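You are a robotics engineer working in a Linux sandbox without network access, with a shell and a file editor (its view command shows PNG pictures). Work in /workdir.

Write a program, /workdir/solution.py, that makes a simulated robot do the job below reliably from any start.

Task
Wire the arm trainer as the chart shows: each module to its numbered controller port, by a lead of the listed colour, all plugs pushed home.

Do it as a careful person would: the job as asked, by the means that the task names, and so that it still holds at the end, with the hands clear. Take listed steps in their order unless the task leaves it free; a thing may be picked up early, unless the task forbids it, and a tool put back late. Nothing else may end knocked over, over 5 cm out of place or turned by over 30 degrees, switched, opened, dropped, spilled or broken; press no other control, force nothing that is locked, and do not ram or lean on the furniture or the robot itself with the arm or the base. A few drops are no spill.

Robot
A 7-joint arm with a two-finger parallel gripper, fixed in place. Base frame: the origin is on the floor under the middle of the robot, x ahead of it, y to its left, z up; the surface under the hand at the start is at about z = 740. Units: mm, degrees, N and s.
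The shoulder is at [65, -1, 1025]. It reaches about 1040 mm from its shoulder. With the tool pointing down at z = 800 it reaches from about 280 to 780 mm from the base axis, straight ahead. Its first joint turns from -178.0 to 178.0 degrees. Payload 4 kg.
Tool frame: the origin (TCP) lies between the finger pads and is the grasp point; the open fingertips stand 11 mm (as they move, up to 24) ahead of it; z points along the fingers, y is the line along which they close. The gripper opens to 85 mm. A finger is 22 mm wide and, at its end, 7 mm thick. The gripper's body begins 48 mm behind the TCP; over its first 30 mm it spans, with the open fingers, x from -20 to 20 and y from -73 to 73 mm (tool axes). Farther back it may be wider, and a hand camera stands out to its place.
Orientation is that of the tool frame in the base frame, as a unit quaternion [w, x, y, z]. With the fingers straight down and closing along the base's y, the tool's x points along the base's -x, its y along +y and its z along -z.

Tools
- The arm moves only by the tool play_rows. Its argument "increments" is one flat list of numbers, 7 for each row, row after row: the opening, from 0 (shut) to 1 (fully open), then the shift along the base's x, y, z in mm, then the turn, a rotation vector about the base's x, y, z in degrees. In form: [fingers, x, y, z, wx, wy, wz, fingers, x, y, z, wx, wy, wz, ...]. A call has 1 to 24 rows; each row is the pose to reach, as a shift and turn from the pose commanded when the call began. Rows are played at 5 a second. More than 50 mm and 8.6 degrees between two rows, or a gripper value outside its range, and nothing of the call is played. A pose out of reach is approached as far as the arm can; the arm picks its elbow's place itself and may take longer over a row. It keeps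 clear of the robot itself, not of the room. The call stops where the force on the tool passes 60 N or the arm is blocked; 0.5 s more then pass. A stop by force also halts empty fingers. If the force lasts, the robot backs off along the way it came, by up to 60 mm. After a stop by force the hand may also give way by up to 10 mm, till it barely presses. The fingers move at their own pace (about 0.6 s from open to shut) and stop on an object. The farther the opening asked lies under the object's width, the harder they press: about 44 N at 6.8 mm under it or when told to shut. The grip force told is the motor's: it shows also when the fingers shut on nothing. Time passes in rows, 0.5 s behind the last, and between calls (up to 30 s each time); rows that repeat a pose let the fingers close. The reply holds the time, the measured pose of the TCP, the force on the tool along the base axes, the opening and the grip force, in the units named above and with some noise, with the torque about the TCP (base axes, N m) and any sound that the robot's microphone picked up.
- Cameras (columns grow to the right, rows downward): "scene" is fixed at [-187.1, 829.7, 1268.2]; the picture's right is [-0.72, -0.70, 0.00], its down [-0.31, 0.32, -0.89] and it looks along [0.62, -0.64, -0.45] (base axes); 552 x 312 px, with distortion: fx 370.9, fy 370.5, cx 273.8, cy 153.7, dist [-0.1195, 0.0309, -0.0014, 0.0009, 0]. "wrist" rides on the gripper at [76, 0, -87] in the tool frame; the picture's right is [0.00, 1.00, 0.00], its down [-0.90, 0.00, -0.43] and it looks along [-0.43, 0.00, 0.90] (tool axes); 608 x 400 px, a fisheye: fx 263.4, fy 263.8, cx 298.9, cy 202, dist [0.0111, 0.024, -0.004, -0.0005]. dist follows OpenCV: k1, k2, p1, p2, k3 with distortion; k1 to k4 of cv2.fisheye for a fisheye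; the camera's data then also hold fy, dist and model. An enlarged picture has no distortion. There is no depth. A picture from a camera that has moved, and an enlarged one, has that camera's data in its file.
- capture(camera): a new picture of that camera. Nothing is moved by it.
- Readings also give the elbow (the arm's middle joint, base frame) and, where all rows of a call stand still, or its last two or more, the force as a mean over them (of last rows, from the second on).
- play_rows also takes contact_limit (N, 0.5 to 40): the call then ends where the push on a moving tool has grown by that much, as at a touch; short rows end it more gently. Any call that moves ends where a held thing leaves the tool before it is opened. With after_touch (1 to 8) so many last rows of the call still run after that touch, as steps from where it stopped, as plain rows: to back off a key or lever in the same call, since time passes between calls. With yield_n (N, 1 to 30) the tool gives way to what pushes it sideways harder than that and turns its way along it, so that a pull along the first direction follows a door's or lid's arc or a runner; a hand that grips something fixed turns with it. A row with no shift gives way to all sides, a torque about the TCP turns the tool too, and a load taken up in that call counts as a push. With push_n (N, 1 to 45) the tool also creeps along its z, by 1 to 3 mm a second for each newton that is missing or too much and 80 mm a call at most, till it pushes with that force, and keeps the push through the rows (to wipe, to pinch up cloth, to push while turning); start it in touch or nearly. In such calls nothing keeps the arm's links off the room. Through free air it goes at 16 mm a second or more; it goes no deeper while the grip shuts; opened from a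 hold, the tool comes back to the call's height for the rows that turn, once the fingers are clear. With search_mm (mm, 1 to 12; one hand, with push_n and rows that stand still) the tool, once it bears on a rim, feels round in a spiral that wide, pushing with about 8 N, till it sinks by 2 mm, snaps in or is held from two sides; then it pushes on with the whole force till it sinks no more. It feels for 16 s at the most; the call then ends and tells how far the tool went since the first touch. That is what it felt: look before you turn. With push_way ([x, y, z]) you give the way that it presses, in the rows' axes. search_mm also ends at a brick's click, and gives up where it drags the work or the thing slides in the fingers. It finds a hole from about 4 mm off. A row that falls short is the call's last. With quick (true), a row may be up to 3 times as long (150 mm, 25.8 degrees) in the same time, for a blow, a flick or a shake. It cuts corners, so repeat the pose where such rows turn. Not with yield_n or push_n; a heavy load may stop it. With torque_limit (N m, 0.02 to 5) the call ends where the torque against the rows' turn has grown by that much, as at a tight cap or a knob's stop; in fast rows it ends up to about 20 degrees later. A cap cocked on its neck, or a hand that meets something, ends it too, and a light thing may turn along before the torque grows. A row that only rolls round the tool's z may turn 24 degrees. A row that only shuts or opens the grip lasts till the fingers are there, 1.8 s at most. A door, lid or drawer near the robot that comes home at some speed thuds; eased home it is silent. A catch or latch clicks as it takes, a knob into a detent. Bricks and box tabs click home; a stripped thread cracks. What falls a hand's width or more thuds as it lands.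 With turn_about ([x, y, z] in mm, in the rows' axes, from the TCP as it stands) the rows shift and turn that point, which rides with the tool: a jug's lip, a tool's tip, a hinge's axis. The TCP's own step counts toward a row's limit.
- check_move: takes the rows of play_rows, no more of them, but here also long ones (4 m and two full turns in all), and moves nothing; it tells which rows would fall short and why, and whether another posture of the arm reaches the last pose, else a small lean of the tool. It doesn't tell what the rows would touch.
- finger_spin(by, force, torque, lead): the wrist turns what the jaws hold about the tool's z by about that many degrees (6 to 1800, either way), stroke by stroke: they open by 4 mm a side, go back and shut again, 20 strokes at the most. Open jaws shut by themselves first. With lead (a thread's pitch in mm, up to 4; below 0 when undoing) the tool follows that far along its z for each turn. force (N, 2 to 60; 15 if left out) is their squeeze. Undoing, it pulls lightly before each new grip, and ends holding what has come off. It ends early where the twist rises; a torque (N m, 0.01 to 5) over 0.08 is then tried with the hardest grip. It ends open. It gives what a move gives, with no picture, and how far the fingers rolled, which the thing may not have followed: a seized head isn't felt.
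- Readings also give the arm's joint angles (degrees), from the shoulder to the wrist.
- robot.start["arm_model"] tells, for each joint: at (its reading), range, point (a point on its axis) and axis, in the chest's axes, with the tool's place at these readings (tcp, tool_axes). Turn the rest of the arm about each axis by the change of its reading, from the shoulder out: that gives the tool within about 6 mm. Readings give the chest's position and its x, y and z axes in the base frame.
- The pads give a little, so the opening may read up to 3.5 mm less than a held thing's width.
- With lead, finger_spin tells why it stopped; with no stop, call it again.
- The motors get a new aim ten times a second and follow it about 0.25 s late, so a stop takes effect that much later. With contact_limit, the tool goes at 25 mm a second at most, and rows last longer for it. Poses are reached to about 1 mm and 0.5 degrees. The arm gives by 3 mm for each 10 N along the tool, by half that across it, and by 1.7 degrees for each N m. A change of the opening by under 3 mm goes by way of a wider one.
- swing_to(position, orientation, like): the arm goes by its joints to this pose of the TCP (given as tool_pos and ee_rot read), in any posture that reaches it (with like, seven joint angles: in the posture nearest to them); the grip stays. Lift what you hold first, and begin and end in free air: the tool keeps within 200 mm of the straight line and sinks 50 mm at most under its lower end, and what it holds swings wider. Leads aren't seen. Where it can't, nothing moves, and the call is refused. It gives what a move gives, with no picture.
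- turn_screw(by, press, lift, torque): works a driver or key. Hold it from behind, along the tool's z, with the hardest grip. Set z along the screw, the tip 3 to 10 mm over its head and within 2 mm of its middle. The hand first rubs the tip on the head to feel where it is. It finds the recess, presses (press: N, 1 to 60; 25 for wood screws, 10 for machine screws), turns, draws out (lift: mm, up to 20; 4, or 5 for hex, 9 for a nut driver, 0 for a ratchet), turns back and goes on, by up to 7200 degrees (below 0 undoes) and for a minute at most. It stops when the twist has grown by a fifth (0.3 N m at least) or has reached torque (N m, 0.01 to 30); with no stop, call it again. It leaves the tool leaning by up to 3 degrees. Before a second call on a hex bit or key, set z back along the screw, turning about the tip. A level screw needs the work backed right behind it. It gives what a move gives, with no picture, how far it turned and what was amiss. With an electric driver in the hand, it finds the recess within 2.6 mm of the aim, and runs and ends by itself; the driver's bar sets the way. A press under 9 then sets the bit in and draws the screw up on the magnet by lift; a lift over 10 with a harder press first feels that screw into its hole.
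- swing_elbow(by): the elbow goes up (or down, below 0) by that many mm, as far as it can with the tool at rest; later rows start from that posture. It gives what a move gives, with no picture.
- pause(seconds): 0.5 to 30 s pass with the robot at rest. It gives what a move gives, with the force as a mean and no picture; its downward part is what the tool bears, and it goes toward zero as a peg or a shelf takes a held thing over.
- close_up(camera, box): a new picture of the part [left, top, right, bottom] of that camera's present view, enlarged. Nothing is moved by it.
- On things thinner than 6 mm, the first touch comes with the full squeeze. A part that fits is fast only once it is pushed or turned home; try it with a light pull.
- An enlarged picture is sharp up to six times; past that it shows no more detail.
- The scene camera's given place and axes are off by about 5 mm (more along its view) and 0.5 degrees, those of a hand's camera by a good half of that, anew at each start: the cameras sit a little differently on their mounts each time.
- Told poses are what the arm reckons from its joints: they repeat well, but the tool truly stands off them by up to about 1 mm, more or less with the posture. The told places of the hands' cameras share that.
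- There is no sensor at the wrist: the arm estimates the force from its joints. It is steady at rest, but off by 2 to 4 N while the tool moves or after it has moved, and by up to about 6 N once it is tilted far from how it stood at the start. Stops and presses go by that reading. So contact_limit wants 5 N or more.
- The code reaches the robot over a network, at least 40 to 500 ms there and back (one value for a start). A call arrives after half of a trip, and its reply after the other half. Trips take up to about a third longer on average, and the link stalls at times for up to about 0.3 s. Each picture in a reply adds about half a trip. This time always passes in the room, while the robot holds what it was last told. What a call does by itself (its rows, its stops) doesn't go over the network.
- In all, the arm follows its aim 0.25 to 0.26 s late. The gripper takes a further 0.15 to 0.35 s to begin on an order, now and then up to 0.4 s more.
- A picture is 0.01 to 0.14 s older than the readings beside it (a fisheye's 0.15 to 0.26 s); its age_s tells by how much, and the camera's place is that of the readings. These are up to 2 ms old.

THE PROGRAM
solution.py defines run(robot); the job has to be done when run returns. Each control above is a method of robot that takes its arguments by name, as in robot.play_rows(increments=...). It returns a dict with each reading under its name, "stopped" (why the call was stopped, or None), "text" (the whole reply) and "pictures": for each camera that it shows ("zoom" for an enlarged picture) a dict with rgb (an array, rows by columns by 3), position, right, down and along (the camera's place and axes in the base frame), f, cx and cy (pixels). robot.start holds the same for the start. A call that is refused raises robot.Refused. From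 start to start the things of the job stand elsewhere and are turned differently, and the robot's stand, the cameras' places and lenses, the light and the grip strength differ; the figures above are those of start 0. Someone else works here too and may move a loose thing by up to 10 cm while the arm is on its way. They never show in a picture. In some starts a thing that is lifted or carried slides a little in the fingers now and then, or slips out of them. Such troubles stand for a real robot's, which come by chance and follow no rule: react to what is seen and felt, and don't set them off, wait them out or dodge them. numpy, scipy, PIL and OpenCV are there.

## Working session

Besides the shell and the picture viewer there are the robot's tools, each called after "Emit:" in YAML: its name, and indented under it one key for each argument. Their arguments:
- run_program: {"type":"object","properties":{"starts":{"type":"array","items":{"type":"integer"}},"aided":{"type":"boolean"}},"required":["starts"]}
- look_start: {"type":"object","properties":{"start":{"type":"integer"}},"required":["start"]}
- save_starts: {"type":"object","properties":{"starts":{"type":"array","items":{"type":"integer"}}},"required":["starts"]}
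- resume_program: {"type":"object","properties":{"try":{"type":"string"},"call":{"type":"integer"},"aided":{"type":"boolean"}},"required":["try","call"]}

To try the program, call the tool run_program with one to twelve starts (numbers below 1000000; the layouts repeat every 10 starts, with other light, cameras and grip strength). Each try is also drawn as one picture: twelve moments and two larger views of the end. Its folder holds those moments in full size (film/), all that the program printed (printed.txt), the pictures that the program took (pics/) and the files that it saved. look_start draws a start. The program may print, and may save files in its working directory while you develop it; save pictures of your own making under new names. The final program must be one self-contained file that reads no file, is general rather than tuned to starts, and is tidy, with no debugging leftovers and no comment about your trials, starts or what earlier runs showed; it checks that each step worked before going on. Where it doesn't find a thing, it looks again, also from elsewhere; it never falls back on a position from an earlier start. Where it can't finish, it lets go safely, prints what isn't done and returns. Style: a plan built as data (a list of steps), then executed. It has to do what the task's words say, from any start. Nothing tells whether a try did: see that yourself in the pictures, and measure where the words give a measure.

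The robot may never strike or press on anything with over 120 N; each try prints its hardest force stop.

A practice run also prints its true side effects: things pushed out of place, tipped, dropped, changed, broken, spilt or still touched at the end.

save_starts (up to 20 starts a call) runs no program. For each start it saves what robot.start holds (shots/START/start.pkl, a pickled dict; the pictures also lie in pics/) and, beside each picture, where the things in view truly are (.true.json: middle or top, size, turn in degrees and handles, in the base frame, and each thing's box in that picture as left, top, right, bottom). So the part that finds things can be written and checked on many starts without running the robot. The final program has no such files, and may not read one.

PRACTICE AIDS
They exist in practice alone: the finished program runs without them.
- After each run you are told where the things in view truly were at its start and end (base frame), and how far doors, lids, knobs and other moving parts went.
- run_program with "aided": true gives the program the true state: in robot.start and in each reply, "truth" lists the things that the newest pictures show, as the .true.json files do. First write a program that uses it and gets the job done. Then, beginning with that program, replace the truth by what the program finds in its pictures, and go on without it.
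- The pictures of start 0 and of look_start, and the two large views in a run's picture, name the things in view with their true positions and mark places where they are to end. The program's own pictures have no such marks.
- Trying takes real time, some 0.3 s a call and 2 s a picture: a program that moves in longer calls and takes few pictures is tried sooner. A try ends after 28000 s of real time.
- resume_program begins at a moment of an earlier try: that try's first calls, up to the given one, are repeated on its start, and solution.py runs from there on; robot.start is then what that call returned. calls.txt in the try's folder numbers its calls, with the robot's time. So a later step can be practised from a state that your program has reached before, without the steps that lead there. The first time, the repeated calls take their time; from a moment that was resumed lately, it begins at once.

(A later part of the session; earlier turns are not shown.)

```bash
cd /workdir && sed -n 258,432p src/d_work.py
```

```text
        if arm.feel(place(tool) - place(arm.pose), step=4):
            arm.nudge(1.5 * UP)
        if arm.pose[2, 3] - tool[2, 3] > 6:
            raise Trouble("the fingers landed on something")
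        self.close_on(plug.colour, pose)
        if GRASPS.upright[choice] and not self.check_grip(self.photo_of_held(), 1.5):
            raise Trouble(f"the {plug.colour} plug isn't made out in the fingers")
        self.lift()
        self.tried.pop()
        return GRASPS.upright[choice]

    def close_on(self, colour, pose):
        """Shuts the fingers on a plug, flat or across its edges; if they catch a cable too, once more a little higher."""
        arm, opening = self.arm, self.arm.asked

        def shut():
            arm.fingers(0)
            if abs(arm.reply["opening"] - 12) > 1.5: dbg("OPENING", arm.reply["opening"])  #D
            return abs(arm.reply["opening"] - 2 * BODY[1]) < 1.5 or abs(arm.reply["opening"] - DIAGONAL) < 0.8

        if not shut():
            arm.fingers(opening)
            arm.nudge(3 * UP)
            if not shut():
                raise Trouble("the fingers didn't close on the plug alone")
        self.colour, self.grip = colour, squared(inv(arm.pose) @ pose)

    def photo_of_held(self):
        """A picture of the held plug and of what lies just ahead of its pin."""
        return self.arm.photo(apply(self.arm.pose @ self.grip, grid((-28, 64), (-26, 26), (-12, 12))))

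    def check_grip(self, view, doubt):
        """Finds how the plug sits in the fingers, since it may slide or turn; tells whether it was made out."""
        pose = self.arm.pose @ self.grip
        axes = pose[:3, :3].T
        roll = 45 * (self.arm.reply["opening"] > DIAGONAL - 2)
        pose, agreement = Clues(view, self.bench.gains, place(pose), roll).confirm(
            pose, self.colour, (axes * [[doubt], [0.7], [0.3]], (0.7, 0.5 * doubt, 0.5)),
            (axes * [[4], [0.7], [3]], (0.7, 13, 0.5)))
        if agreement > 0.6:
            self.grip = inv(self.arm.pose) @ pose
        dbg("held tip", apply(self.grip, TIP), "angle", np.degrees(np.arctan2(self.grip[0, 0], self.grip[2, 0])), agreement)  #D
        dbg_grip(self)  #D
        return agreement > 0.6

    def hanging(self, axes, tip):
        """The tool's poses with these axes at which the lead's free plug hangs with its tip at a point."""
        plug = frame(axes) @ self.grip
        aside = BEND * np.sqrt(2 * np.clip(1 - plug[..., 2:3, 0], 0, 2)) * unit(np.cross(UP, plug[..., :3, 1]))
        return frame(axes, tip + (drawn_length(plug, -UP) + norm(TIP - BOOT)) * UP - aside - apply(plug, BOOT))

    def drawing(self, axes, spot):
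        """The tool's poses with these axes at which the lead has just drawn its free plug to a spot."""
        plug, way = frame(axes) @ self.grip, unit(spot[:3, 0] - 0.7 * UP)
        return frame(axes, apply(spot, BOOT) - (drawn_length(plug, way) - 6) * way - apply(plug, BOOT))

    def handiest(self, poses, like):
        """Of several series of poses (in columns), the one that the arm does best with its hand about as in `like`."""
        near = self.arm.within_reach(poses)
        cost = ((self.arm.strain(near) + norm(place(near) - place(poses), axis=-1)).max(0) + self.crowding(near[-1])
                + norm(turn_between(like, poses[0]), axis=-1) / 8)
        return near[:, cost.argmin()]

    def lay(self, tip_now, spot, then):
        """Lifts the lead till its other plug hangs free, and lays that one down at the spot.

        then is the tool's next pose; the less the hand turns till then, the better the plug stays put.
        """
        arm, ahead = self.arm, spot[:3, 0]
        dbg("lay at", apply(inv(self.bench.deck), place(spot)), "head", wrap(bearing(spot[:3, 0]) - bearing(self.bench.deck[:3, 0])))  #D
        tip = apply(spot, TIP) - BODY[2] * UP + 12 * ahead
        high = self.bench.solid.at(np.linspace(tip_now, tip, 60)[:, None] + raster((-12, 13, -13, 12), 6).reshape(-1, 3)).max() + 45
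        high += 45 * (high > self.bench.deck[2, 3] + 45 + PLUG_HEIGHT - 1)       # cables arch over seated plugs
        axes = np.concatenate([[arm.pose[:3, :3], then[:3, :3]],
                               attitude(*grid(np.arange(0, 360, 10), (-35, -15, 0, 15, 30, 45, 60)).T)])
        slack, lifted = self.handiest(np.array([self.hanging(axes, point) for point in (
            tip_now - 45 * UP, [*tip_now[:2], high])]), arm.pose)
        arm.move(slack)
        arm.move(lifted, least=10)
        above = tip + 12 * (ahead + UP)
        over, low, leaning, laid = self.handiest(np.array([*(self.hanging(axes, point) for point in (
            [*above[:2], high], above, tip - 18 * ahead - 14 * UP)), self.drawing(axes, spot)]), then)
        dbg("lay turn", norm(turn_between(laid, then)), "high", high)  #D
        arm.glide(over)
        arm.move(low, least=6)
        arm.move(leaning, laid, least=7)
        self.tether = place(spot)
        self.used.append((place(spot), False))

    def put_down(self, spot):
        """Puts the held plug down at the spot."""
        tool = spot @ inv(self.grip)
        dbg("put at", apply(inv(self.bench.deck), place(spot)), "head", wrap(bearing(spot[:3, 0]) - bearing(self.bench.deck[:3, 0])))  #D
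        self.travel(shifted(tool, 14 * UP), 50)
        self.arm.feel(-13 * UP, step=4)
        self.arm.fingers(min((45, 35, AJAR), key=lambda opening: self.crowding(tool, opening) // 15))
        self.grip = None
        self.used.append((place(spot), True))
        self.rise_clear()

    # ------------------------------------------------------------------------ plugging in

    def over(self, point, side, height):
        """The tool's pose that holds the plug upright with its tip so high over a point."""
        return standing(point + height * UP, side) @ inv(self.grip)

    def side_costs(self, socket, grip):
        """The cost of bringing a plug in this grip to a socket, with the hand on each of the sides."""
        seated = standing(self.bench.socket(socket) - PIN * UP, SIDES) @ inv(grip)
        return np.maximum(self.burden(seated), self.arm.strain(shifted(seated, 80 * UP))) + self.snagging(seated)

    def best_side(self, socket, other_end, failed=()):
        """The bearing from which the hand best brings the held plug to a socket, and its cost.

        The cable leaves on the far side, which should be toward its other end.
        """
        astray = abs(wrap(SIDES - bearing(self.bench.socket(socket) - other_end)[..., None]))
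        cost = (self.side_costs(socket, self.grip) + (astray / 30) ** 2 + 0.5 * np.clip(astray - 100, 0, 40)
                + sum(40 * np.exp(-(wrap(SIDES - side) / 30) ** 2) for side in failed))
        return SIDES[cost.argmin(-1)], cost.min(-1)

    def arch_to(self, goal):
        """Takes the held plug to above a pose, all the way so high that its lead stays clear of the others."""
        poses = self.arm.path(self.arm.pose, goal)
        boots = apply(poses @ self.grip, BOOT) - self.tether - PLUG_HEIGHT * UP
        span = norm(boots[:, :2], axis=1)
        leash = np.clip(max(span[0], span[-1] + 15), 170, 205)
        rise = np.sqrt(np.maximum(leash ** 2 - span ** 2, 55 ** 2)) - boots[:, 2]
        self.arm.move(*shifted(poses, np.maximum(rise, 30 - self.clearance(poses))[:, None] * UP))

    def depth(self, hole):
        return hole[2] - apply(self.arm.pose @ self.grip, TIP)[2]

    def sweep_clear(self, view, hole, side):
        """Pushes a cable that lies at the hole aside with the pin; tells whether there was one."""
        points = hole + 2 * UP + raster((-10, 10, -10, 10), 0.5)
        covered = points[self.cable_at(view, self.arm.pose @ self.grip, points) & (level_distance(points, hole) < 10)]
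        if len(covered) < 40:
            return False
        middle = covered.mean(0)
        away = np.linalg.svd(covered - middle, full_matrices=False)[2][1]
        away *= np.sign(away @ (middle - hole) + 1e-6)
        start = hole + away * (away @ (middle - hole) - 8)
        dbg("SWEEP", len(covered), euler("Z", side).T @ (middle - hole), euler("Z", side).T @ away)  #D
        self.arm.move(self.over(start, side, 14), self.over(start, side, 5))
        self.arm.feel(-3.7 * UP)
        self.arm.feel(hole + 24 * away - start, step=4, limit=5)
        self.arm.feel(-8 * away, step=4, limit=8)
        self.arm.move(shifted(self.arm.pose, 13 * UP), self.over(hole, side, 14))
        return True

    def sight_hole(self, view, hole):
        """Where the hole is as this picture has it, if its ring shows."""
        sunk = hole - RING_DEPTH * UP
        for ring in find_rings(view, frame(origin=sunk), (-18, 18, -18, 18), 0.6)[:1]:
            ray = unit(ring - place(view.pose))
            dbg("ring", (ring - sunk), "ray", ring + ray * (ray @ (sunk - ring)) - sunk)  #D
            return hole + (ring + ray * (ray @ (sunk - ring)) - sunk) * [1, 1, 0]
        dbg("NO RING")  #D
        return hole

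    def insert(self, socket, side):
        """Pushes the held plug home into a socket, from another side if need be, and lets it go."""
        arm, bench = self.arm, self.bench
        hole, failed = bench.socket(socket), []
        self.travel(self.over(hole, side, 14), 30)
        while not self.seat(socket, side):
            failed.append(side)
            side, cost = self.best_side(socket, self.tether, failed)
            if len(failed) > 2 or cost >= UNFIT:
                raise Trouble("the plug doesn't go in")
            self.lift()
            self.arch_to(self.over(hole, side, 14))
            self.travel(self.over(hole, side, 14), 30)
        bench.seated[socket] = Plug(self.colour, inv(bench.deck) @ standing(hole - PIN * UP, side))
```

```bash
cd /workdir && cat dev/summ.py dev/push.py dev/lg.sh dev/expC.py; grep -n "PIN\b" src/a_base.py | head; ls runs; ls runs/018
```

```text
"""summ.py GLOB: one line per step"""
import re,sys,glob,numpy as np
for f in sorted(glob.glob(f'/workdir/runs/{sys.argv[1]}/log.txt')):
    out=[f[14:-8]]; t=0
    for l in open(f):
        m=re.match(r'\[(\d+)\] (.*)',l)
        if not m: continue
        n,s=m[1],m[2]
        if s.startswith('  ..'):
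            k=re.search(r' t (\S+)',s); t=float(k[1]) if k else t
            if 'pop' in s or 'thud' in s: out[-1]+=f' <{n} '+s[s.index('heard')+7:][:12]+'>'
            continue
        if s.startswith('ABORT'): out[-1]+=' ABORT'; break
        if s.startswith('STEP'): out.append(f'  {n}@{t:.0f}s row{s[9:11]}:')
        elif s.startswith('pick'):
            k=re.match(r'pick \w+ \[(.*?), (.*?), (.*?)\] head (\S+) grasp (\d+) (\S+)',s); out[-1]+=f' P{n}({float(k[1]):.0f},{float(k[2]):.0f},h{float(k[4]):.0f})g{k[5]}'
        elif s.startswith(('lay at','put at')):
            k=re.match(r'(...) at \[(.*?), (.*?), (.*?)\] head (\S+)',s); out[-1]+=f' {k[1]}({float(k[2]):.0f},{float(k[3]):.0f},h{float(k[5]):.0f})'
        elif s.startswith('insert'):
            k=re.match(r'insert (\d+) .* side (\S+)',s); out[-1]+=f' I{k[1]}/{float(k[2]):.0f}'
        elif s.startswith('depth'): out[-1]+='.' if float(s.split()[1])>4.5 else 'x'
        elif s.startswith('home'): out[-1]+='!'
        elif s.startswith('NO RING'): out[-1]+='n'
        elif s.startswith('TROUBLE'): out[-1]+=f' **{n} '+s[8:48]+'**'
        elif s.split()[0] in ('SWEEP','HOOKED','SHORT','SWING','UNSEATED','UNPLUG','OPENING','OVER','CRASH','ABORT','REFUSED','chart'): out[-1]+=f' {s.split()[0]}{n}'
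        elif s.startswith('END'): out.append('  '+s+f' t {t}')
    print('\n'.join(out))
import re,sys,glob
for f in sorted(glob.glob(f'/workdir/runs/{sys.argv[1]}/log.txt')):
    print(f[14:-8]); cur=None; buf=[]; after=0
    for l in open(f):
        m=re.match(r'\[(\d+)\] insert (\d+) ',l)
        if m: cur=m[2]
        if '] depth' in l: buf=[l.split()[2]]
        if '] push' in l: k=l.split(); buf.append(f"{k[2][0]} {k[3]} F{k[4][1:]}{k[5]}{k[6][:-1]}")
        if '] home' in l and cur in sys.argv[2:]: print('  ',l.split()[0],'I'+cur,' | '.join(buf), 'end',re.search(r'from hole \[(.*)\]',l)[1])
#!/bin/bash
# lg.sh RUN lo hi [all]
if [ -z "$4" ]; then F='^\[[0-9]*\]   \.\.'; else F='blob\|seated'; fi
awk -F'[][]' -v a=$2 -v b=$3 '$2>=a && $2<=b' /workdir/runs/$1/log.txt | grep -v "$F" | sed 's/real [0-9]* //; s/stopped in row/STOP/; s/: the force on.*//' | cut -c1-${W:-190}
def true_z(w):
    held = w.arm.pose @ w.grip
    sv = View.of(w.arm.robot.start["pictures"]["scene"]); px = sv.project(place(held)); h = 40 * sv.scale(place(held))
    r = w.arm.call("close_up", camera="scene", box=[int(max(px[0] - h, 0)), int(max(px[1] - h, 0)), int(min(px[0] + h, 552)), int(min(px[1] + h, 312))])
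    ts = [t for t in r["truth"] if t["name"] == w.colour + " plug"]
    return min(ts, key=lambda t: norm(np.array(t["centre"]) - place(held)))["centre"][2] if ts else None
def dbg_grip(w): pass
def run(robot):
    arm = Arm(robot); bench = Bench(arm); bench.look()
    lead = next(l for l in find_leads(bench) if l.colour == "orange")
    step = Step("x", "orange", (1, 13), lead.ends); w = Wirer(arm, bench, [step])
    def insert(socket, side):
        hole = bench.socket(socket); w.travel(w.over(hole, side, 14), 30)
        for k in range(16):
            target, rows = [(17.5, 8), (19, 4), (24, 4), (24, 2)][k % 4]
            if k % 4 == 0:
                view = w.photo_of_held(); w.check_grip(view, 0.7); aim0 = w.sight_hole(view, hole)
            aim = aim0 + euler("Z", side) @ [[0.6, 0, 0], [1.6, 0, 0], [-0.6, 0, 0], [0.6, 1.2, 0]][k // 4]
            arm.move(w.over(aim, side, 3.5)); arm.feel(-15 * UP, step=1.5); d0 = w.depth(hole)
            if d0 < 4.5: dbg("EXP miss"); continue
            snap = "snap" in arm.nudge((d0 - target) * UP, rows)["text"]; d1, f1 = w.depth(hole), arm.reply["force"]; aimed = target
            while not snap and aimed < 26:
                aimed += 1.5; snap = "snap" in arm.nudge(-1.5 * UP, 3)["text"]
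            d2, z2, f2 = w.depth(hole), true_z(w), arm.reply["force"][2]
            arm.nudge((aimed - 29) * UP, 3); d3, z3, f3 = w.depth(hole), true_z(w), arm.reply["force"][2]
            arm.nudge((29 - w.depth(hole)) * UP, 2); d4, z4 = w.depth(hole), true_z(w)
            dbg("EXP", k, target, rows, "d0", d0, "d1", d1, f1[2], "| snap at aim", aimed, d2, z2, f2, "| hard", d3, z3, f3, "| relaxed", d4, z4)
            w.draw_out(hole)
        raise SystemError
    w.insert = insert
    with suppress(SystemError): w.advance(step, False)
32:PIN = 14.0
002_start1
003_start0
004_start0
005_start0
005_start1
005_start2
005_start3
005_start4
005_start5
005_start6
005_start7
005_start8
005_start9
006_start0
007_start0
008_start10
008_start13
008_start15
008_start17
009_start10
009_start17
010_start10
010_start17
011_start20
011_start23
012_start21
012_start22
012_start23
012_start24
012_start25
012_start26
012_start27
012_start28
013_start30
013_start31
013_start32
013_start33
013_start34
013_start35
013_start36
013_start37
014_start31
014_start36
015_start33
016_start31
016_start36
017_start33
018_start40
018_start41
018_start42
018_start43
018_start44
018_start45
018_start46
018_start47
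018_start48
018_start49
019_start42
019_start49ls: cannot access 'runs/018': No such file or directory
```

```bash
cd /workdir && grep -h "EXP" runs/019_start4*/log.txt | cut -c1-200; python dev/push.py '018_start4[25]' 0 1 2 3 4 5 6 7 8 9 10 11 12 13 14 15 16 17 18 19 | cut -c1-220
```

```text
[40] EXP 0 17.50 8 d0 8.09 d1 12.61 8.60 | snap at aim 17.50 12.61 791.00 8.60 | hard 14.32 790.00 25.40 | relaxed 14.34 790.00
[49] EXP 1 19 4 d0 8.51 d1 13.42 10.20 | snap at aim 19 13.42 791.00 10.20 | hard 14.44 790.00 23.50 | relaxed 14.36 790.00
[58] EXP 2 24 4 d0 8.51 d1 14.27 14.70 | snap at aim 24 14.27 790.00 14.70 | hard 14.29 790.00 22.60 | relaxed 14.21 790.00
[67] EXP 3 24 2 d0 8.19 d1 14.32 16.40 | snap at aim 24 14.32 790.00 16.40 | hard 14.26 790.00 24.50 | relaxed 14.24 790.00
[79] EXP 4 17.50 8 d0 8.61 d1 10.71 11.80 | snap at aim 19.00 14.41 790.00 9.40 | hard 14.49 790.00 23.90 | relaxed 14.55 790.00
[88] EXP 5 19 4 d0 8.63 d1 14.42 9.10 | snap at aim 19 14.42 790.00 9.10 | hard 14.48 790.00 23.90 | relaxed 14.50 790.00
[97] EXP 6 24 4 d0 7.19 d1 14.81 14.10 | snap at aim 24 14.81 790.00 14.10 | hard 14.88 790.00 20.60 | relaxed 14.77 790.00
[106] EXP 7 24 2 d0 5.35 d1 14.48 15.50 | snap at aim 24 14.48 790.00 15.50 | hard 14.50 790.00 23.70 | relaxed 14.42 790.00
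[123] EXP 8 17.50 8 d0 7.44 d1 8.07 11.00 | snap at aim 26.50 10.19 794.00 22.20 | hard 13.58 791.00 20.00 | relaxed 13.55 791.00
[137] EXP 9 19 4 d0 5.65 d1 9.21 16.00 | snap at aim 26.50 10.98 794.00 24.60 | hard 13.78 791.00 22.50 | relaxed 13.94 791.00
[140] EXP miss
[142] EXP miss
[146] EXP miss
[159] EXP 13 19 4 d0 5.72 d1 9.79 15.60 | snap at aim 26.50 14.06 791.00 21.20 | hard 14.41 791.00 23.70 | relaxed 14.47 791.00
[162] EXP miss
[164] EXP miss
[42] EXP 0 17.50 8 d0 8.25 d1 12.46 11.20 | snap at aim 19.00 14.15 790.00 11.80 | hard 14.55 790.00 27.20 | relaxed 14.52 790.00
[51] EXP 1 19 4 d0 8.41 d1 13.60 11.70 | snap at aim 19 13.60 791.00 11.70 | hard 14.44 790.00 26.60 | relaxed 14.42 790.00
[60] EXP 2 24 4 d0 8.72 d1 14.53 23.20 | snap at aim 24 14.53 790.00 23.20 | hard 14.63 790.00 31.70 | relaxed 14.55 790.00
[70] EXP 3 24 2 d0 8.52 d1 14.87 23.70 | snap at aim 24 14.87 790.00 23.70 | hard 14.91 790.00 31.80 | relaxed 14.86 790.00
[83] EXP 4 17.50 8 d0 8.42 d1 12.22 10.20 | snap at aim 19.00 14.22 790.00 10.20 | hard 14.33 790.00 26.10 | relaxed 14.33 790.00
[92] EXP 5 19 4 d0 8.60 d1 14.24 10.80 | snap at aim 19 14.24 790.00 10.80 | hard 14.34 790.00 26.80 | relaxed 14.32 790.00
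[95] EXP miss
[97] EXP miss
[108] EXP 8 17.50 8 d0 8.98 d1 10.84 14.40 | snap at aim 19.00 13.86 791.00 12.80 | hard 14.72 790.00 27.30 | relaxed 14.72 790.00
[117] EXP 9 19 4 d0 8.25 d1 14.84 16.80 | snap at aim 19 14.84 790.00 16.80 | hard 14.94 790.00 31.90 | relaxed 15.00 790.00
[127] EXP 10 24 4 d0 8.52 d1 15.04 18.30 | snap at aim 24 15.04 790.00 18.30 | hard 15.08 790.00 27.00 | relaxed 15.05 790.00
[136] EXP 11 24 2 d0 9.00 d1 15.18 18.00 | snap at aim 24 15.18 790.00 18.00 | hard 15.16 790.00 25.00 | relaxed 15.20 790.00
[141] EXP miss
[143] EXP miss
[151] EXP 14 24 4 d0 8.85 d1 14.50 19.00 | snap at aim 24 14.50 790.00 19.00 | hard 14.44 790.00 26.70 | relaxed 14.52 790.00
[160] EXP 15 24 2 d0 8.35 d1 14.65 19.30 | snap at aim 24 14.65 790.00 19.30 | hard 14.62 790.00 27.90 | relaxed 14.66 790.00
018_start42
   [42] I12 8.85 | T 14.77 F-2.9,-2.4,10.6 end -0.0, 0.1, -14.75
   [68] I12 8.61 | T 14.44 F0.2,-0.3,9.6 end 0.02, -0.12, -14.52
   [90] I4 6.91 | F 10.66 F-3.1,-1.1,11.7 | T 14.73 F-3.7,-2.1,10.6 end -0.49, -0.01, -14.64
   [132] I0 8.37 | F 11.12 F-4.5,-2.0,20.8 | T 14.68 F-3.5,-1.4,20.3 end -0.19, -0.85, -14.73
   [154] I14 8.74 | T 14.13 F-0.9,0.4,9.0 end 0.53, -1.08, -14.23
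   [181] I1 8.12 | T 13.91 F-1.1,-0.6,8.4 end 0.46, -1.03, -14.01
   [207] I13 8.15 | T 14.19 F-3.6,-1.4,11.5 end 0.48, -0.59, -14.25
   [234] I18 8.65 | F 10.75 F-4.8,0.1,14.9 | T 14.60 F-3.3,0.7,12.9 end -0.26, -0.47, -14.63
   [256] I2 8.44 | T 13.11 F-2.3,-2.7,10.1 end 0.28, 0.64, -13.21
   [302] I10 8.64 | T 14.10 F-2.2,-0.4,8.5 end 0.67, -0.48, -14.08
   [324] I3 8.08 | T 13.36 F-2.2,-1.3,11.1 end 0.47, -0.56, -13.37
   [402] I11 8.23 | F 13.12 F-3.5,-2.9,13.4 | T 14.32 F-4.1,-2.3,16.7 end 1.55, 1.68, -14.38
   [497] I11 8.53 | F 11.57 F-5.0,-1.6,11.7 | F 12.80 F-4.8,-0.2,14.4 | T 13.26 F-4.8,-2.0,17.3 end -0.95, -2.04, -13.3
   [519] I5 8.37 | T 14.61 F-2.2,-2.4,12.9 end 0.15, -0.25, -14.63
   [546] I15 7.83 | F 11.22 F-5.0,-2.9,10.8 | T 12.00 F-6.4,-4.1,13.8 end 0.04, -0.71, -11.85
   [567] I9 8.26 | T 13.71 F-2.2,-2.0,8.0 end 0.51, 0.3, -13.7
   [613] I8 9.08 | T 14.20 F-3.4,-1.4,8.4 end 0.54, 0.47, -14.28
   [634] I16 9.06 | T 13.40 F-2.2,-1.3,9.3 end 0.73, -0.8, -13.5
   [680] I17 8.03 | T 14.26 F-4.2,-1.3,8.3 end -0.22, -0.54, -14.23
   [701] I7 8.13 | T 12.83 F-2.9,0.2,9.9 end -0.41, -1.04, -12.85
   [748] I19 8.29 | T 14.61 F-3.9,-0.9,10.9 end 0.38, 0.34, -14.59
   [769] I6 8.51 | T 14.30 F-0.9,-1.6,9.6 end -0.09, 0.07, -14.29
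018_start45
   [52] I12 5.94 | T 14.91 F-3.7,-0.5,10.4 end -1.19, -0.03, -14.84
   [74] I4 8.61 | T 14.92 F-4.1,-3.3,14.7 end -0.51, -0.96, -14.93
   [99] I0 8.45 | T 14.33 F-4.3,-2.6,14.2 end 0.56, 0.02, -14.29
   [121] I14 8.86 | T 14.48 F-3.8,1.9,5.7 end 0.29, 0.4, -14.45
   [146] I1 8.72 | T 14.48 F-4.4,-2.9,12.0 end 0.5, 0.07, -14.42
   [168] I13 8.99 | T 13.96 F-3.1,-1.4,6.1 end -0.62, -0.2, -13.96
   [194] I18 8.79 | T 14.46 F-2.5,-2.9,8.6 end 0.67, -0.17, -14.42
   [216] I2 8.58 | T 14.45 F-4.5,-2.9,12.0 end 0.39, 0.38, -14.52
   [261] I10 8.68 | T 14.49 F-2.6,-4.1,15.5 end 0.81, 0.22, -14.51
   [298] I3 8.58 | T 14.56 F-0.3,-0.5,8.7 end 1.0, 0.13, -14.54
   [343] I11 8.47 | T 14.51 F-1.6,-1.7,11.7 end 0.55, 0.15, -14.45
   [364] I5 8.37 | T 14.66 F-3.2,-3.5,11.4 end 0.25, -0.02, -14.67
   [391] I15 7.32 | F 10.02 F-3.1,-4.2,11.7 | T 13.97 F-1.7,-2.1,8.5 end -0.25, -0.77, -13.96
   [413] I9 8.56 | T 15.10 F-3.1,-0.8,8.1 end 0.05, -0.05, -15.03
   [461] I16 6.52 | F 13.33 F0.7,-1.6,12.0 | T 14.76 F0.0,-2.0,11.8 end -0.16, 0.02, -14.78
   [493] I8 6.38 | F 9.99 F-1.5,4.1,13.8 | T 13.32 F-1.4,3.2,15.3 end -0.53, -0.93, -13.44
   [539] I17 8.99 | T 15.28 F0.6,-1.8,9.8 end -1.03, -0.3, -15.22
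   [701] I7 8.70 | F 12.27 F-1.8,-0.9,14.4 | T 13.27 F-1.5,-0.7,18.0 end 0.39, 1.5, -13.0
   [748] I19 8.25 | T 14.42 F-3.8,-0.6,8.4 end 0.21, 0.15, -14.4
   [769] I6 8.69 | T 14.19 F-5.0,-3.7,12.3 end 0.24, 0.12, -14.09
```

```bash
cd /workdir && grep -B2 -A4 "HOOKED" runs/018_start4*/log.txt runs/01[3-7]*/log.txt | sed 's/real [0-9]* //; s/ q \[.*\]//; s#runs/##; s#/log.txt##' | cut -c1-210 | head -90; grep -h -A3 "UNPLUG" runs/018*/log.txt | head -3
```

```text
018_start43-[58]   .. play_rows 2 t 129.70 p [642.8, 176.4, 805.9] F [0.0, 1.0, 0.5] o 44.90
018_start43-[59]   .. play_rows 24 t 133.70 p [642.6, 177.0, 876.9] F [0.0, 1.5, -1.0] o 44.90 stopped in row 13: the force on the tool changed by as much as was asked; the commanded po
018_start43:[59] HOOKED [642.6, 177.0, 876.9] [0.0, 1.5, -1.0] [0.0, 1.0, 0.5]
018_start43-[60]   .. play_rows 4 t 135.20 p [642.9, 175.4, 805.1] F [-0.5, 2.2, 0.2] o 44.90
018_start43-[61]   .. play_rows 9 t 137.70 p [643.2, 221.3, 805.8] F [-1.0, 0.1, -0.2] o 44.90
018_start43-[62]   .. play_rows 24 t 142.70 p [642.8, 220.6, 901.8] F [0.8, 1.2, -1.9] o 44.90 stopped in row 17: the force on the tool changed by as much as was asked; the commanded po
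018_start43:[62] HOOKED [642.8, 220.6, 901.8] [0.8, 1.2, -1.9] [-1.0, 0.1, -0.2]
018_start43-[63]   .. play_rows 5 t 144.40 p [643.1, 176.2, 805.5] F [-0.7, 0.4, -1.1] o 44.90
018_start43-[64]   .. play_rows 9 t 147.00 p [641.4, 222.1, 805.8] F [1.0, 0.0, -1.2] o 44.90
018_start43-[65]   .. play_rows 24 t 151.30 p [641.5, 221.8, 885.3] F [0.3, 1.9, -1.4] o 44.90 stopped in row 14: the force on the tool changed by as much as was asked; the commanded po
018_start43:[65] HOOKED [641.5, 221.8, 885.3] [0.3, 1.9, -1.4] [1.0, 0.0, -1.2]
018_start43-[66]   .. play_rows 4 t 153.60 p [643.2, 177.1, 806.4] F [-0.1, 2.1, -1.3] o 44.90
018_start43-[67]   .. play_rows 9 t 156.10 p [672.0, 211.1, 806.3] F [-0.9, -1.5, -2.3] o 44.90
018_start43-[68]   .. play_rows 24 t 163.20 p [671.7, 211.3, 960.1] F [-0.6, 3.3, -2.1] o 44.90
018_start43-[69]   .. play_rows 11 t 166.20 p [515.7, 107.7, 1066.3] F [1.2, 1.2, -1.4] o 44.90
--
018_start43-[142]   .. play_rows 9 t 340.20 p [555.8, 200.6, 835.6] F [0.8, 1.9, -1.8] o 24.80 stopped in row 8: the force on the tool changed by as much as was asked; the commanded pos
018_start43-[143]   .. play_rows 24 t 344.80 p [555.8, 200.8, 920.9] F [1.0, 1.8, -2.5] o 24.80 stopped in row 18: the force on the tool changed by as much as was asked; the commanded po
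018_start43:[143] HOOKED [555.8, 200.8, 920.9] [1.0, 1.8, -2.5] [0.8, 1.9, -1.8]
018_start43-[144]   .. play_rows 4 t 346.30 p [555.8, 199.9, 835.4] F [1.2, 2.3, -2.0] o 24.80
018_start43-[145]   .. play_rows 9 t 348.80 p [596.0, 180.8, 836.0] F [-0.3, 2.7, -2.0] o 24.80
018_start43-[146]   .. play_rows 24 t 354.60 p [595.7, 179.9, 960.0] F [2.2, 2.8, -4.0] o 24.80
018_start43-[147]   .. play_rows 15 t 358.30 p [515.4, 107.8, 1066.0] F [-1.3, 1.2, -1.8] o 24.80
--
018_start43-[221]   .. play_rows 2 t 527.80 p [431.2, 432.9, 776.0] F [0.0, 2.9, -0.6] o 24.80
018_start43-[222]   .. play_rows 24 t 529.80 p [431.1, 432.9, 797.3] F [1.7, 1.5, -1.3] o 24.80 stopped in row 4: the force on the tool changed by as much as was asked; the commanded pos
018_start43:[222] HOOKED [431.1, 432.9, 797.3] [1.7, 1.5, -1.3] [0.0, 2.9, -0.6]
018_start43-[223]   .. play_rows 3 t 531.10 p [431.4, 432.9, 775.8] F [0.9, 3.0, -2.4] o 24.80
018_start43-[224]   .. play_rows 9 t 533.90 p [461.1, 408.2, 776.1] F [0.7, 4.1, -2.4] o 24.80 stopped in row 9: the force on the tool changed by as much as was asked; the commanded pos
018_start43-[225]   .. play_rows 24 t 542.00 p [460.7, 409.0, 960.2] F [1.1, 3.7, -3.0] o 24.80
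018_start43-[226]   .. play_rows 15 t 545.80 p [515.4, 106.9, 1065.9] F [-0.4, 2.0, -2.0] o 24.80
--
018_start43-[529]   .. play_rows 2 t 1291.10 p [477.4, 463.5, 778.1] F [1.5, 1.7, 0.5] o 44.90
018_start43-[530]   .. play_rows 24 t 1296.70 p [477.4, 464.3, 893.5] F [0.4, 1.3, -1.0] o 44.90 stopped in row 16: the force on the tool changed by as much as was asked; the commanded po
018_start43:[530] HOOKED [477.4, 464.3, 893.5] [0.4, 1.3, -1.0] [1.5, 1.7, 0.5]
018_start43-[531]   .. play_rows 5 t 1298.50 p [477.5, 463.3, 778.0] F [1.8, 1.3, -1.8] o 44.90
018_start43-[532]   .. play_rows 9 t 1301.00 p [435.3, 447.7, 778.0] F [2.6, 2.3, -0.6] o 44.90
018_start43-[533]   .. play_rows 24 t 1304.80 p [435.4, 447.7, 846.5] F [1.1, 1.4, -0.7] o 44.90 stopped in row 10: the force on the tool changed by as much as was asked; the commanded po
018_start43:[533] HOOKED [435.4, 447.7, 846.5] [1.1, 1.4, -0.7] [2.6, 2.3, -0.6]
018_start43-[534]   .. play_rows 4 t 1306.30 p [476.9, 463.6, 778.2] F [0.2, 0.6, 0.4] o 44.90
018_start43-[535]   .. play_rows 9 t 1308.90 p [478.3, 418.4, 778.5] F [1.6, 3.7, -2.6] o 44.90
018_start43-[536]   .. play_rows 24 t 1316.80 p [477.7, 418.4, 959.9] F [1.4, 2.4, -2.2] o 44.90
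018_start43-[537]   .. play_rows 9 t 1319.40 p [516.0, 107.9, 1066.5] F [0.2, 1.7, -1.8] o 44.90
--
018_start44-[73]   .. play_rows 10 t 170.10 p [522.4, 73.6, 849.2] F [-1.1, 0.8, 0.2] o 25.20
018_start44-[74]   .. play_rows 23 t 174.60 p [522.0, 74.0, 934.2] F [-0.3, 0.0, -1.0] o 24.80 stopped in row 19: the force on the tool changed by as much as was asked; the commanded po
018_start44:[74] HOOKED [522.0, 74.0, 934.2] [-0.3, 0.0, -1.0] [-1.1, 0.8, 0.2]
018_start44-[75]   .. play_rows 4 t 176.10 p [522.1, 73.9, 848.7] F [1.4, -0.4, -0.9] o 24.80
018_start44-[76]   .. play_rows 9 t 178.50 p [553.5, 41.3, 849.1] F [-0.4, 1.1, 0.6] o 24.80
018_start44-[77]   .. play_rows 23 t 183.70 p [554.4, 41.8, 960.4] F [-0.2, -0.3, -2.6] o 25.20
018_start44-[78]   .. play_rows 15 t 187.30 p [500.1, 80.6, 1065.7] F [0.2, 0.0, 0.5] o 25.20
--
018_start44-[680]   .. play_rows 10 t 1548.50 p [700.1, -3.6, 844.9] F [-2.1, 0.9, -0.5] o 25.20
018_start44-[681]   .. play_rows 24 t 1550.90 p [699.9, -2.8, 880.2] F [-1.6, 1.1, 1.2] o 25.20 stopped in row 9: the force on the tool changed by as much as was asked; the commanded pos
018_start44:[681] HOOKED [699.9, -2.8, 880.2] [-1.6, 1.1, 1.2] [-2.1, 0.9, -0.5]
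018_start44-[682]   .. play_rows 3 t 1552.10 p [699.9, -4.2, 844.6] F [-2.0, 0.1, -1.3] o 24.80
018_start44-[683]   .. play_rows 9 t 1553.80 p [718.1, 3.0, 845.3] F [-1.9, -0.1, -3.4] o 25.20 stopped in row 6: the force on the tool changed by as much as was asked; the commanded pos
018_start44-[684]   .. play_rows 23 t 1559.10 p [717.9, 3.8, 959.6] F [-2.1, -1.0, -1.8] o 25.20
018_start44-[685]   .. play_rows 24 t 1564.50 p [499.5, 80.7, 1066.5] F [-0.6, -1.0, 1.7] o 24.80
--
013_start33-[251]   .. play_rows 2 t 573.10 p [509.2, 249.8, 847.8] F [1.3, 0.1, 0.5] o 24.90
013_start33-[252]   .. play_rows 24 t 575.10 p [509.2, 251.3, 866.7] F [2.9, 1.6, -2.2] o 24.90 stopped in row 6: the force on the tool changed by as much as was asked; the commanded pos
013_start33:[252] HOOKED [509.2, 251.3, 866.7] [2.9, 1.6, -2.2]
013_start33-[253]   .. play_rows 2 t 576.30 p [509.4, 250.4, 862.8] F [2.6, 1.4, -1.5] o 24.90
013_start33-[254]   .. play_rows 12 t 579.50 p [510.4, 309.3, 861.7] F [3.0, -3.4, -3.1] o 24.90
013_start33-[255]   .. play_rows 22 t 581.00 p [510.1, 309.9, 865.5] F [3.6, -1.1, -5.0] o 24.90 stopped in row 3: the force on the tool changed by as much as was asked; the commanded pos
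013_start33:[255] HOOKED [510.1, 309.9, 865.5] [3.6, -1.1, -5.0]
013_start33-[256]   .. play_rows 2 t 582.20 p [510.7, 309.6, 862.8] F [4.2, -2.6, -4.6] o 24.90
013_start33-[257]   .. play_rows 12 t 585.40 p [512.9, 367.3, 861.9] F [3.7, -6.2, -3.9] o 24.90
013_start33-[258]   .. play_rows 22 t 586.80 p [512.3, 366.7, 864.5] F [2.6, -0.7, -1.5] o 24.90 stopped in row 3: the force on the tool changed by as much as was asked; the commanded pos
013_start33:[258] HOOKED [512.3, 366.7, 864.5] [2.6, -0.7, -1.5]
013_start33-[259]   .. play_rows 2 t 588.10 p [513.2, 366.8, 863.2] F [2.5, 0.6, -1.0] o 24.90
013_start33-[260]   .. play_rows 12 t 589.90 p [504.4, 372.4, 862.0] F [2.2, -2.9, -2.4] o 24.90 stopped in row 5: the force on the tool changed by as much as was asked; the commanded pos
013_start33-[261]   .. play_rows 22 t 591.30 p [504.9, 371.7, 864.5] F [1.6, -0.9, -3.4] o 24.90 stopped in row 3: the force on the tool changed by as much as was asked; the commanded pos
013_start33:[261] HOOKED [504.9, 371.7, 864.5] [1.6, -0.9, -3.4]
013_start33-[262]   .. play_rows 2 t 592.50 p [504.7, 373.1, 862.5] F [2.6, -3.0, -3.7] o 24.90
013_start33-[263]   .. play_rows 12 t 595.30 p [536.4, 393.2, 861.0] F [2.0, -0.8, -0.9] o 24.90 stopped in row 10: the force on the tool changed by as much as was asked; the commanded po
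013_start33-[264]   .. play_rows 23 t 600.70 p [536.2, 394.0, 971.5] F [1.0, 0.2, -0.3] o 24.90 heard: pop
013_start33-[265]   .. play_rows 19 t 605.30 p [515.6, 107.2, 1067.2] F [0.2, 0.1, -0.2] o 24.90 heard: thud
[50] UNPLUG 12
[51]   .. play_rows 18 t 119.70 real 189 p [462.8, 191.9, 848.6] F [0.4, -0.4, -0.4] o 24.80 q [45, 36, -6, 113, 57, 48, 45]
[52]   .. play_rows 2 t 120.80 real 191 p [472.2, 184.6, 832.7] F [0.9, -0.3, -0.2] o 24.80 q [44, 37, -4, 114, 60, 46, 43]
```

```bash
cd /workdir && grep -h "pop" runs/018_start4*/log.txt | sed 's/real [0-9]* //; s/ q \[.*\]//' | cut -c1-200 | head -20; grep -B3 "caught on the hand" runs/018*/log.txt | sed 's/real [0-9]* //; s/ q \[.*\]//; s#runs/##; s#/log.txt##' | cut -c1-210 | head -40
```

```text
[55]   .. play_rows 7 t 126.80 p [483.8, 174.8, 831.7] F [0.4, -0.6, -1.0] o 12.00 heard: pop
[460]   .. play_rows 7 t 1059.20 p [551.9, 418.8, 830.3] F [0.3, -1.8, -1.8] o 12.00 heard: pop
[77]   .. play_rows 7 t 184.30 p [518.7, 119.4, 830.7] F [0.2, 2.2, -4.7] o 11.90 heard: pop
[56]   .. play_rows 7 t 126.30 p [478.2, 119.6, 832.7] F [-0.3, 0.9, -1.4] o 11.90 heard: pop
018_start43-[156] held tip [15.14, 0.04, 46.72] angle 40.49 1.03
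018_start43-[157]   .. play_rows 12 t 376.60 p [352.5, 342.7, 808.7] F [0.9, 2.4, -2.9] o 11.90 stopped in row 8: the force on the tool changed by as much as was asked; the commanded pos
018_start43-[158]   .. play_rows 2 t 377.70 p [353.0, 344.1, 778.4] F [2.9, 3.0, -2.6] o 11.90
018_start43:[158] TROUBLE a cable has caught on the hand
--
018_start43-[218] held tip [14.7, -0.11, 46.76] angle 40.43 1.04
018_start43-[219]   .. play_rows 12 t 525.10 p [430.4, 432.9, 794.3] F [2.3, 2.8, -3.3] o 11.90 stopped in row 5: the force on the tool changed by as much as was asked; the commanded pos
018_start43-[220]   .. play_rows 2 t 526.20 p [431.3, 432.9, 775.9] F [1.1, 3.5, -0.3] o 11.90
018_start43:[220] TROUBLE a cable has caught on the hand
--
018_start43-[284] held tip [15.11, 0.95, 45.59] angle 41.29 1.03
018_start43-[285]   .. play_rows 12 t 683.20 p [365.5, 447.2, 834.5] F [1.5, 4.0, -4.7] o 11.90 stopped in row 12: the force on the tool changed by as much as was asked; the commanded po
018_start43-[286]   .. play_rows 3 t 684.60 p [365.2, 447.4, 775.1] F [2.2, 2.8, -0.5] o 11.90
018_start43:[286] TROUBLE a cable has caught on the hand
--
018_start43-[340] held tip [10.65, -0.0, 48.01] angle 34.58 1.06
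018_start43-[341]   .. play_rows 12 t 824.60 p [276.1, 400.7, 796.4] F [2.1, 3.6, -1.6] o 11.90 stopped in row 5: the force on the tool changed by as much as was asked; the commanded pos
018_start43-[342]   .. play_rows 2 t 825.80 p [276.5, 399.7, 780.1] F [1.3, 2.3, -0.6] o 11.90
018_start43:[342] TROUBLE a cable has caught on the hand
```

```bash
cd /workdir && python dev/summ.py 018_start47 | cut -c1-900; grep "deck \[" runs/018_start47/log.txt | awk '{print $1,$3,$4,$5,$6,$7}' | tail -22
```

```text
018_start47 SWING13
  24@44s row8 : P26(-276,-53,h0)g5 lay(51,10,h14) I12/174.! SWING47 P53(38,-28,h28)g11 I4/144.!
  72@151s row6 : P74(-276,19,h0)g5 lay(-306,-70,h-166) I0/4.! P99(-300,-69,h-159)g11 I14/-16.! SWING116
  120@257s row1 : P122(-276,91,h0)g5 lay(-305,65,h179) I1/-16.! P148(-305,52,h176)g12 I13/-36.!
  168@365s row7 : P170(-276,124,h0)g7 lay(-365,23,h-166) I18/4.. I18/-76.! SWING214 P220(-352,29,h168)g11 I2/-76.!
  240@511s row2 : P242(271,53,h180)g20 lay(-257,141,h59) put(-391,-87,h-151) P262(-388,-84,h-151)g5 lay(-366,-78,h-166) I10/-26.! P288(-360,-102,h-165)g7 OVER288 I3/-5.!
  308@674s row3 : P310(274,123,h180)g108 lay(-257,141,h59) put(-391,-87,h-151) SWING324 P330(-269,120,h89)g10 lay(42,2,h-31) I11/174.! P356(21,10,h-42)g9 I5/-26.!
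  375@829s row5 : P377(-276,-126,h-0)g5 lay(332,118,h14) I15/-86.! P403(241,85,h7)g48 put(297,67,h29) P417(298,80,h10)g10 I9/-76.!
  436@970s row10: P438(274,-163,h-180)g28 lay(-394,-132,h-116) put(-280,107,h44) P458(-280,108,h37)g5 lay(297,84,h29) I8/-86.! SWING479 P485(258,41,h-1)g16 OVER485 I16/-46.!
  504@1144s row4 : P506(275,-92,h-180)g76 lay(-396,-147,h-116) put(-271,115,h44) P527(-270,117,h41)g5 lay(375,109,h14) I17/-86.! P553(274,81,h3)g10 I7/174 **562 the plug doesn't go in** put(322,-60,h-16) P576(282,-6,h-0)g12 I7/-179nxnx I7/-69n SHORT600 SHORT601 SHORT603 SWING603 **603 the arm didn't get where it should** put(361,-24,h-9) SHORT605 P617(331,30,h-57)g100 put(24,-1,h175) P631(32,-4,h152)g12 I7/-95.!
  652@1474s row9 : P654(245,56,h-157)g21 OVER654 OPENING657 OPENING660 **660 the fingers didn't close on the plug alo** P668(244,80,h-151)g28 OVER668 lay(-414,-151,h-120) **676 a move was stopped: stopped in row 17: t** **677 in letting go the lead is caught** SWING684 P690(-366,-162,h142)g19 lay(295,221,h70) I19/-75.! SWING711 P717(267,172,h65)g55 put(313,164,h55) P731(310,162,h23)g4 I6/-85.!
  END cpu 162.06 real 3679.69 t 1708.6
[286] [0.23, -0.16, 0.0] -0.08 marks
[308] [0.24, 0.3, 0.0] -0.04 marks
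[328] [0.56, 0.45, 0.0] -0.04 marks
[354] [0.12, 0.15, 0.0] 0.00 marks
[375] [0.54, 0.61, 0.0] -0.03 marks
[401] [0.31, 0.6, 0.0] -0.06 marks
[415] [0.82, 0.57, 0.0] -0.04 marks
[436] [0.5, 0.63, 0.0] -0.04 marks
[456] [0.81, 0.49, 0.0] -0.04 marks
[483] [0.4, 0.63, 0.0] -0.01 marks
[504] [0.27, 0.5, 0.0] -0.07 marks
[525] [0.01, 0.48, 0.0] 0.06 marks
[551] [-0.21, 0.45, 0.0] -0.01 marks
[574] [32.99, -14.95, 0.0] -6.19 marks
[615] [43.67, -34.87, 0.0] -10.98 marks
[629] [43.08, -35.07, 0.0] -10.96 marks
[652] [43.46, -35.08, 0.0] -10.96 marks
[666] [43.63, -34.92, 0.0] -10.88 marks
[688] [43.43, -35.16, 0.0] -10.94 marks
[715] [43.8, -35.12, 0.0] -10.95 marks
[729] [43.76, -35.36, 0.0] -10.97 marks
[751] [43.71, -35.3, 0.0] -10.92 marks
```

```bash
cd /workdir && grep -h "\] depth" runs/018*/log.txt | awk '$3<7.0' | sed 's/offset//' | sort -k3 -n | cut -c1-100; grep -n "RING_DEPTH" src/a_base.py; grep -h -B1 "SHORT" runs/018*/log.txt | grep play_rows | sed 's/real [0-9]* //; s/ q \[.*\]//' | cut -c1-150
```

```text
[592] depth -3.20  (0.6, 0) off [-0.6, -0.92, 3.2]
[587] depth -1.87  (0.6, 0) off [-2.26, -0.76, 1.87]
[641] depth -0.01  (5, 0) off [-0.64, 1.11, 0.01]
[478] depth 0.24  (2.9, 0) off [0.26, 0.1, -0.24]
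[517] depth 0.28  (2.9, 0) off [-0.47, 0.72, -0.28]
[488] depth 0.42  (0.6, 2.3) off [0.1, -0.08, -0.42]
[643] depth 0.46  (2.9, 0) off [0.17, 0.77, -0.46]
[663] depth 0.46  (5, 0) off [-1.45, 0.26, -0.46]
[555] depth 0.48  (2.9, 0) off [-0.3, 0.47, -0.48]
[621] depth 0.48  (2.9, 0) off [-0.61, 1.58, -0.48]
[473] depth 0.54  (0.6, 0) off [0.08, -0.12, -0.54]
[485] depth 0.77  (2.9, 0) off [-0.33, 0.3, -0.77]
[344] depth 0.78  (0.6, 2.3) off [0.55, 0.41, -0.78]
[646] depth 0.80  (-3.8, 0) off [0.66, 0.59, -0.8]
[394] depth 0.82  (-1.7, 0) off [0.15, -0.31, -0.82]
[594] depth 0.82  (2.9, 0) off [0.49, -0.39, -0.82]
[112] depth 0.84  (2.9, 0) off [-0.57, -0.68, -0.84]
[585] depth 0.85  (2.9, 0) off [1.1, 0.46, -0.85]
[616] depth 0.86  (0.6, 0) off [-0.5, 1.36, -0.86]
[40] depth 0.89  (0.6, 0) off [1.38, -0.51, -0.89]
[483] depth 0.92  (-1.7, 0) off [0.26, -0.67, -0.92]
[140] depth 0.96  (0.6, 2.3) off [0.11, 0.28, -0.96]
[45] depth 0.97  (2.9, 0) off [0.37, -0.26, -0.97]
[496] depth 0.98  (0.6, 0) off [-0.44, 0.31, -0.98]
[636] depth 0.98  (0.6, -2.3) off [-0.24, 0.5, -0.98]
[235] depth 0.99  (0.6, 2.3) off [0.89, -0.81, -0.99]
[619] depth 1.00  (0.6, 2.3) off [-0.39, 0.53, -1.0]
[638] depth 1.03  (0.6, 0) off [-0.65, 0.48, -1.03]
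[614] depth 1.04  (-1.7, 0) off [0.25, 0.5, -1.04]
[107] depth 1.05  (0.6, 0) off [0.98, -0.82, -1.05]
[389] depth 1.05  (2.9, 0) off [0.42, -0.02, -1.05]
[658] depth 1.06  (0.6, -2.3) off [-0.75, -0.22, -1.06]
[374] depth 1.07  (2.9, 0) off [0.08, -0.24, -1.07]
[706] depth 1.11  (5, 0) off [-0.18, 0.78, -1.11]
[130] depth 1.12  (2.9, 0) off [-0.8, 0.05, -1.12]
[501] depth 1.14  (2.9, 0) off [0.03, -0.26, -1.14]
[724] depth 1.17  (0.6, 0) off [-0.62, 0.29, -1.17]
[220] depth 1.20  (0.6, 0) off [0.19, 1.13, -1.2]
[225] depth 1.24  (2.9, 0) off [0.14, -0.81, -1.24]
[653] depth 1.30  (0.6, 2.3) off [-0.42, 0.87, -1.3]
[506] depth 1.31  (-1.7, 0) off [0.0, 0.49, -1.31]
[511] depth 1.31  (0.6, 2.3) off [-0.65, -0.16, -1.31]
[711] depth 1.33  (-3.8, 0) off [0.35, 0.32, -1.33]
[512] depth 1.35  (0.6, 0) off [-0.69, 0.04, -1.35]
[143] depth 1.36  (2.9, 0) off [-0.43, 0.12, -1.36]
[691] depth 1.47  (-1.7, 0) off [0.05, -0.03, -1.47]
[590] depth 1.50  (-1.7, 0) off [0.72, -0.59, -1.5]
[247] depth 1.51  (0.6, 0) off [-0.04, 0.38, -1.51]
[626] depth 1.56  (-1.7, 0) off [0.04, 0.82, -1.56]
[701] depth 1.57  (0.6, -2.3) off [-0.39, 0.77, -1.57]
[202] depth 1.58  (2.9, 0) off [-0.72, 0.07, -1.58]
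[589] depth 1.61  (0.6, 0) off [0.03, 0.41, -1.61]
[334] depth 1.93  (2.9, 0) off [-1.35, 0.06, -1.93]
[681] depth 2.00  (0.6, 0) off [-0.09, 0.39, -2.0]
[696] depth 2.08  (0.6, 2.3) off [-0.22, -0.74, -2.08]
[369] depth 2.10  (0.6, 0) off [0.69, -0.6, -2.1]
[480] depth 2.16  (0.6, 0) off [-0.44, -0.24, -2.16]
[686] depth 2.22  (2.9, 0) off [-1.53, -0.13, -2.22]
[135] depth 2.24  (-1.7, 0) off [0.34, -0.11, -2.24]
[339] depth 2.29  (-1.7, 0) off [1.11, -0.28, -2.29]
[522] depth 2.45  (-1.7, 0) off [1.16, 0.31, -2.45]
[125] depth 2.48  (0.6, 0) off [-0.71, -0.23, -2.48]
[550] depth 2.61  (0.6, 0) off [-1.71, 0.89, -2.61]
[197] depth 2.65  (0.6, 0) off [-1.23, 0.38, -2.65]
[138] depth 2.67  (0.6, 0) off [-0.82, 0.53, -2.67]
[369] depth 2.70  (0.6, 0) off [-1.94, -0.02, -2.7]
[580] depth 2.75  (0.6, 0) off [-0.7, 0.27, -2.75]
[668] depth 2.91  (-3.8, 0) off [0.74, -0.8, -2.91]
[648] depth 2.94  (-1.7, 0) off [-0.11, -1.28, -2.94]
[230] depth 3.04  (-1.7, 0) off [1.35, -0.01, -3.04]
[631] depth 3.53  (0.6, 2.3) off [-1.35, -2.15, -3.53]
[329] depth 4.48  (0.6, 0) off [-0.09, -0.31, -4.48]
[527] depth 4.73  (0.6, 2.3) off [-0.94, -2.35, -4.73]
[655] depth 4.75  (0.6, 0) off [-1.18, 0.64, -4.75]
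[69] depth 5.03  (0.6, 0) off [0.07, -0.17, -5.03]
[433] depth 5.06  (0.6, 0) off [-0.1, -0.01, -5.06]
[185] depth 5.26  (0.6, 0) off [-0.0, 0.21, -5.26]
[145] depth 5.36  (0.6, -2.3) off [-0.63, 1.46, -5.36]
[665] depth 5.48  (0.6, 0) off [-0.62, 0.44, -5.48]
[298] depth 5.64  (0.6, 0) off [-1.7, 0.09, -5.64]
[503] depth 5.77  (0.6, 0) off [-0.86, 0.36, -5.77]
[50] depth 5.94  (-1.7, 0) off [1.09, -0.02, -5.94]
[426] depth 6.14  (0.6, 0) off [-0.26, 0.81, -6.14]
[524] depth 6.16  (0.6, 0) off [-0.9, 0.06, -6.16]
[490] depth 6.38  (-1.7, 0) off [1.74, -0.38, -6.38]
[243] depth 6.43  (0.6, 0) off [-0.28, 0.23, -6.43]
[700] depth 6.47  (0.6, 0) off [-0.62, -0.22, -6.47]
[458] depth 6.52  (0.6, 0) off [-0.98, -0.05, -6.52]
[404] depth 6.53  (0.6, 0) off [-0.04, -0.13, -6.53]
[585] depth 6.62  (0.6, 0) off [-0.52, -0.7, -6.62]
[391] depth 6.70  (0.6, 0) off [0.54, 0.25, -6.7]
[593] depth 6.70  (0.6, 0) off [-1.67, -0.49, -6.7]
[634] depth 6.72  (0.6, 0) off [-0.27, -0.13, -6.72]
[455] depth 6.75  (0.6, 0) off [-1.38, -0.66, -6.75]
[560] depth 6.78  (-1.7, 0) off [0.16, 0.16, -6.78]
[87] depth 6.91  (0.6, 0) off [-0.63, -0.13, -6.91]
[547] depth 6.94  (0.6, 0) off [-0.88, -0.01, -6.94]
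46:RING_DEPTH = 0.7                        # a socket's ring shows this far under the deck
[446]   .. play_rows 10 t 1028.20 p [595.7, 208.2, 827.6] F [0.3, -1.3, 9.8] o 37.20
[600]   .. play_rows 3 t 1367.80 p [656.1, 118.5, 833.2] F [-3.0, -0.6, 15.2] o 12.20
[601]   .. play_rows 2 t 1368.70 p [656.7, 118.3, 834.5] F [-3.0, -0.2, 25.4] o 12.20
[603]   .. play_rows 2 t 1370.60 p [656.6, 118.6, 834.9] F [-5.2, 1.5, 36.0] o 12.20
[605]   .. play_rows 18 t 1377.00 p [832.7, -117.4, 793.6] F [-1.3, 3.2, -1.0] o 12.20
```

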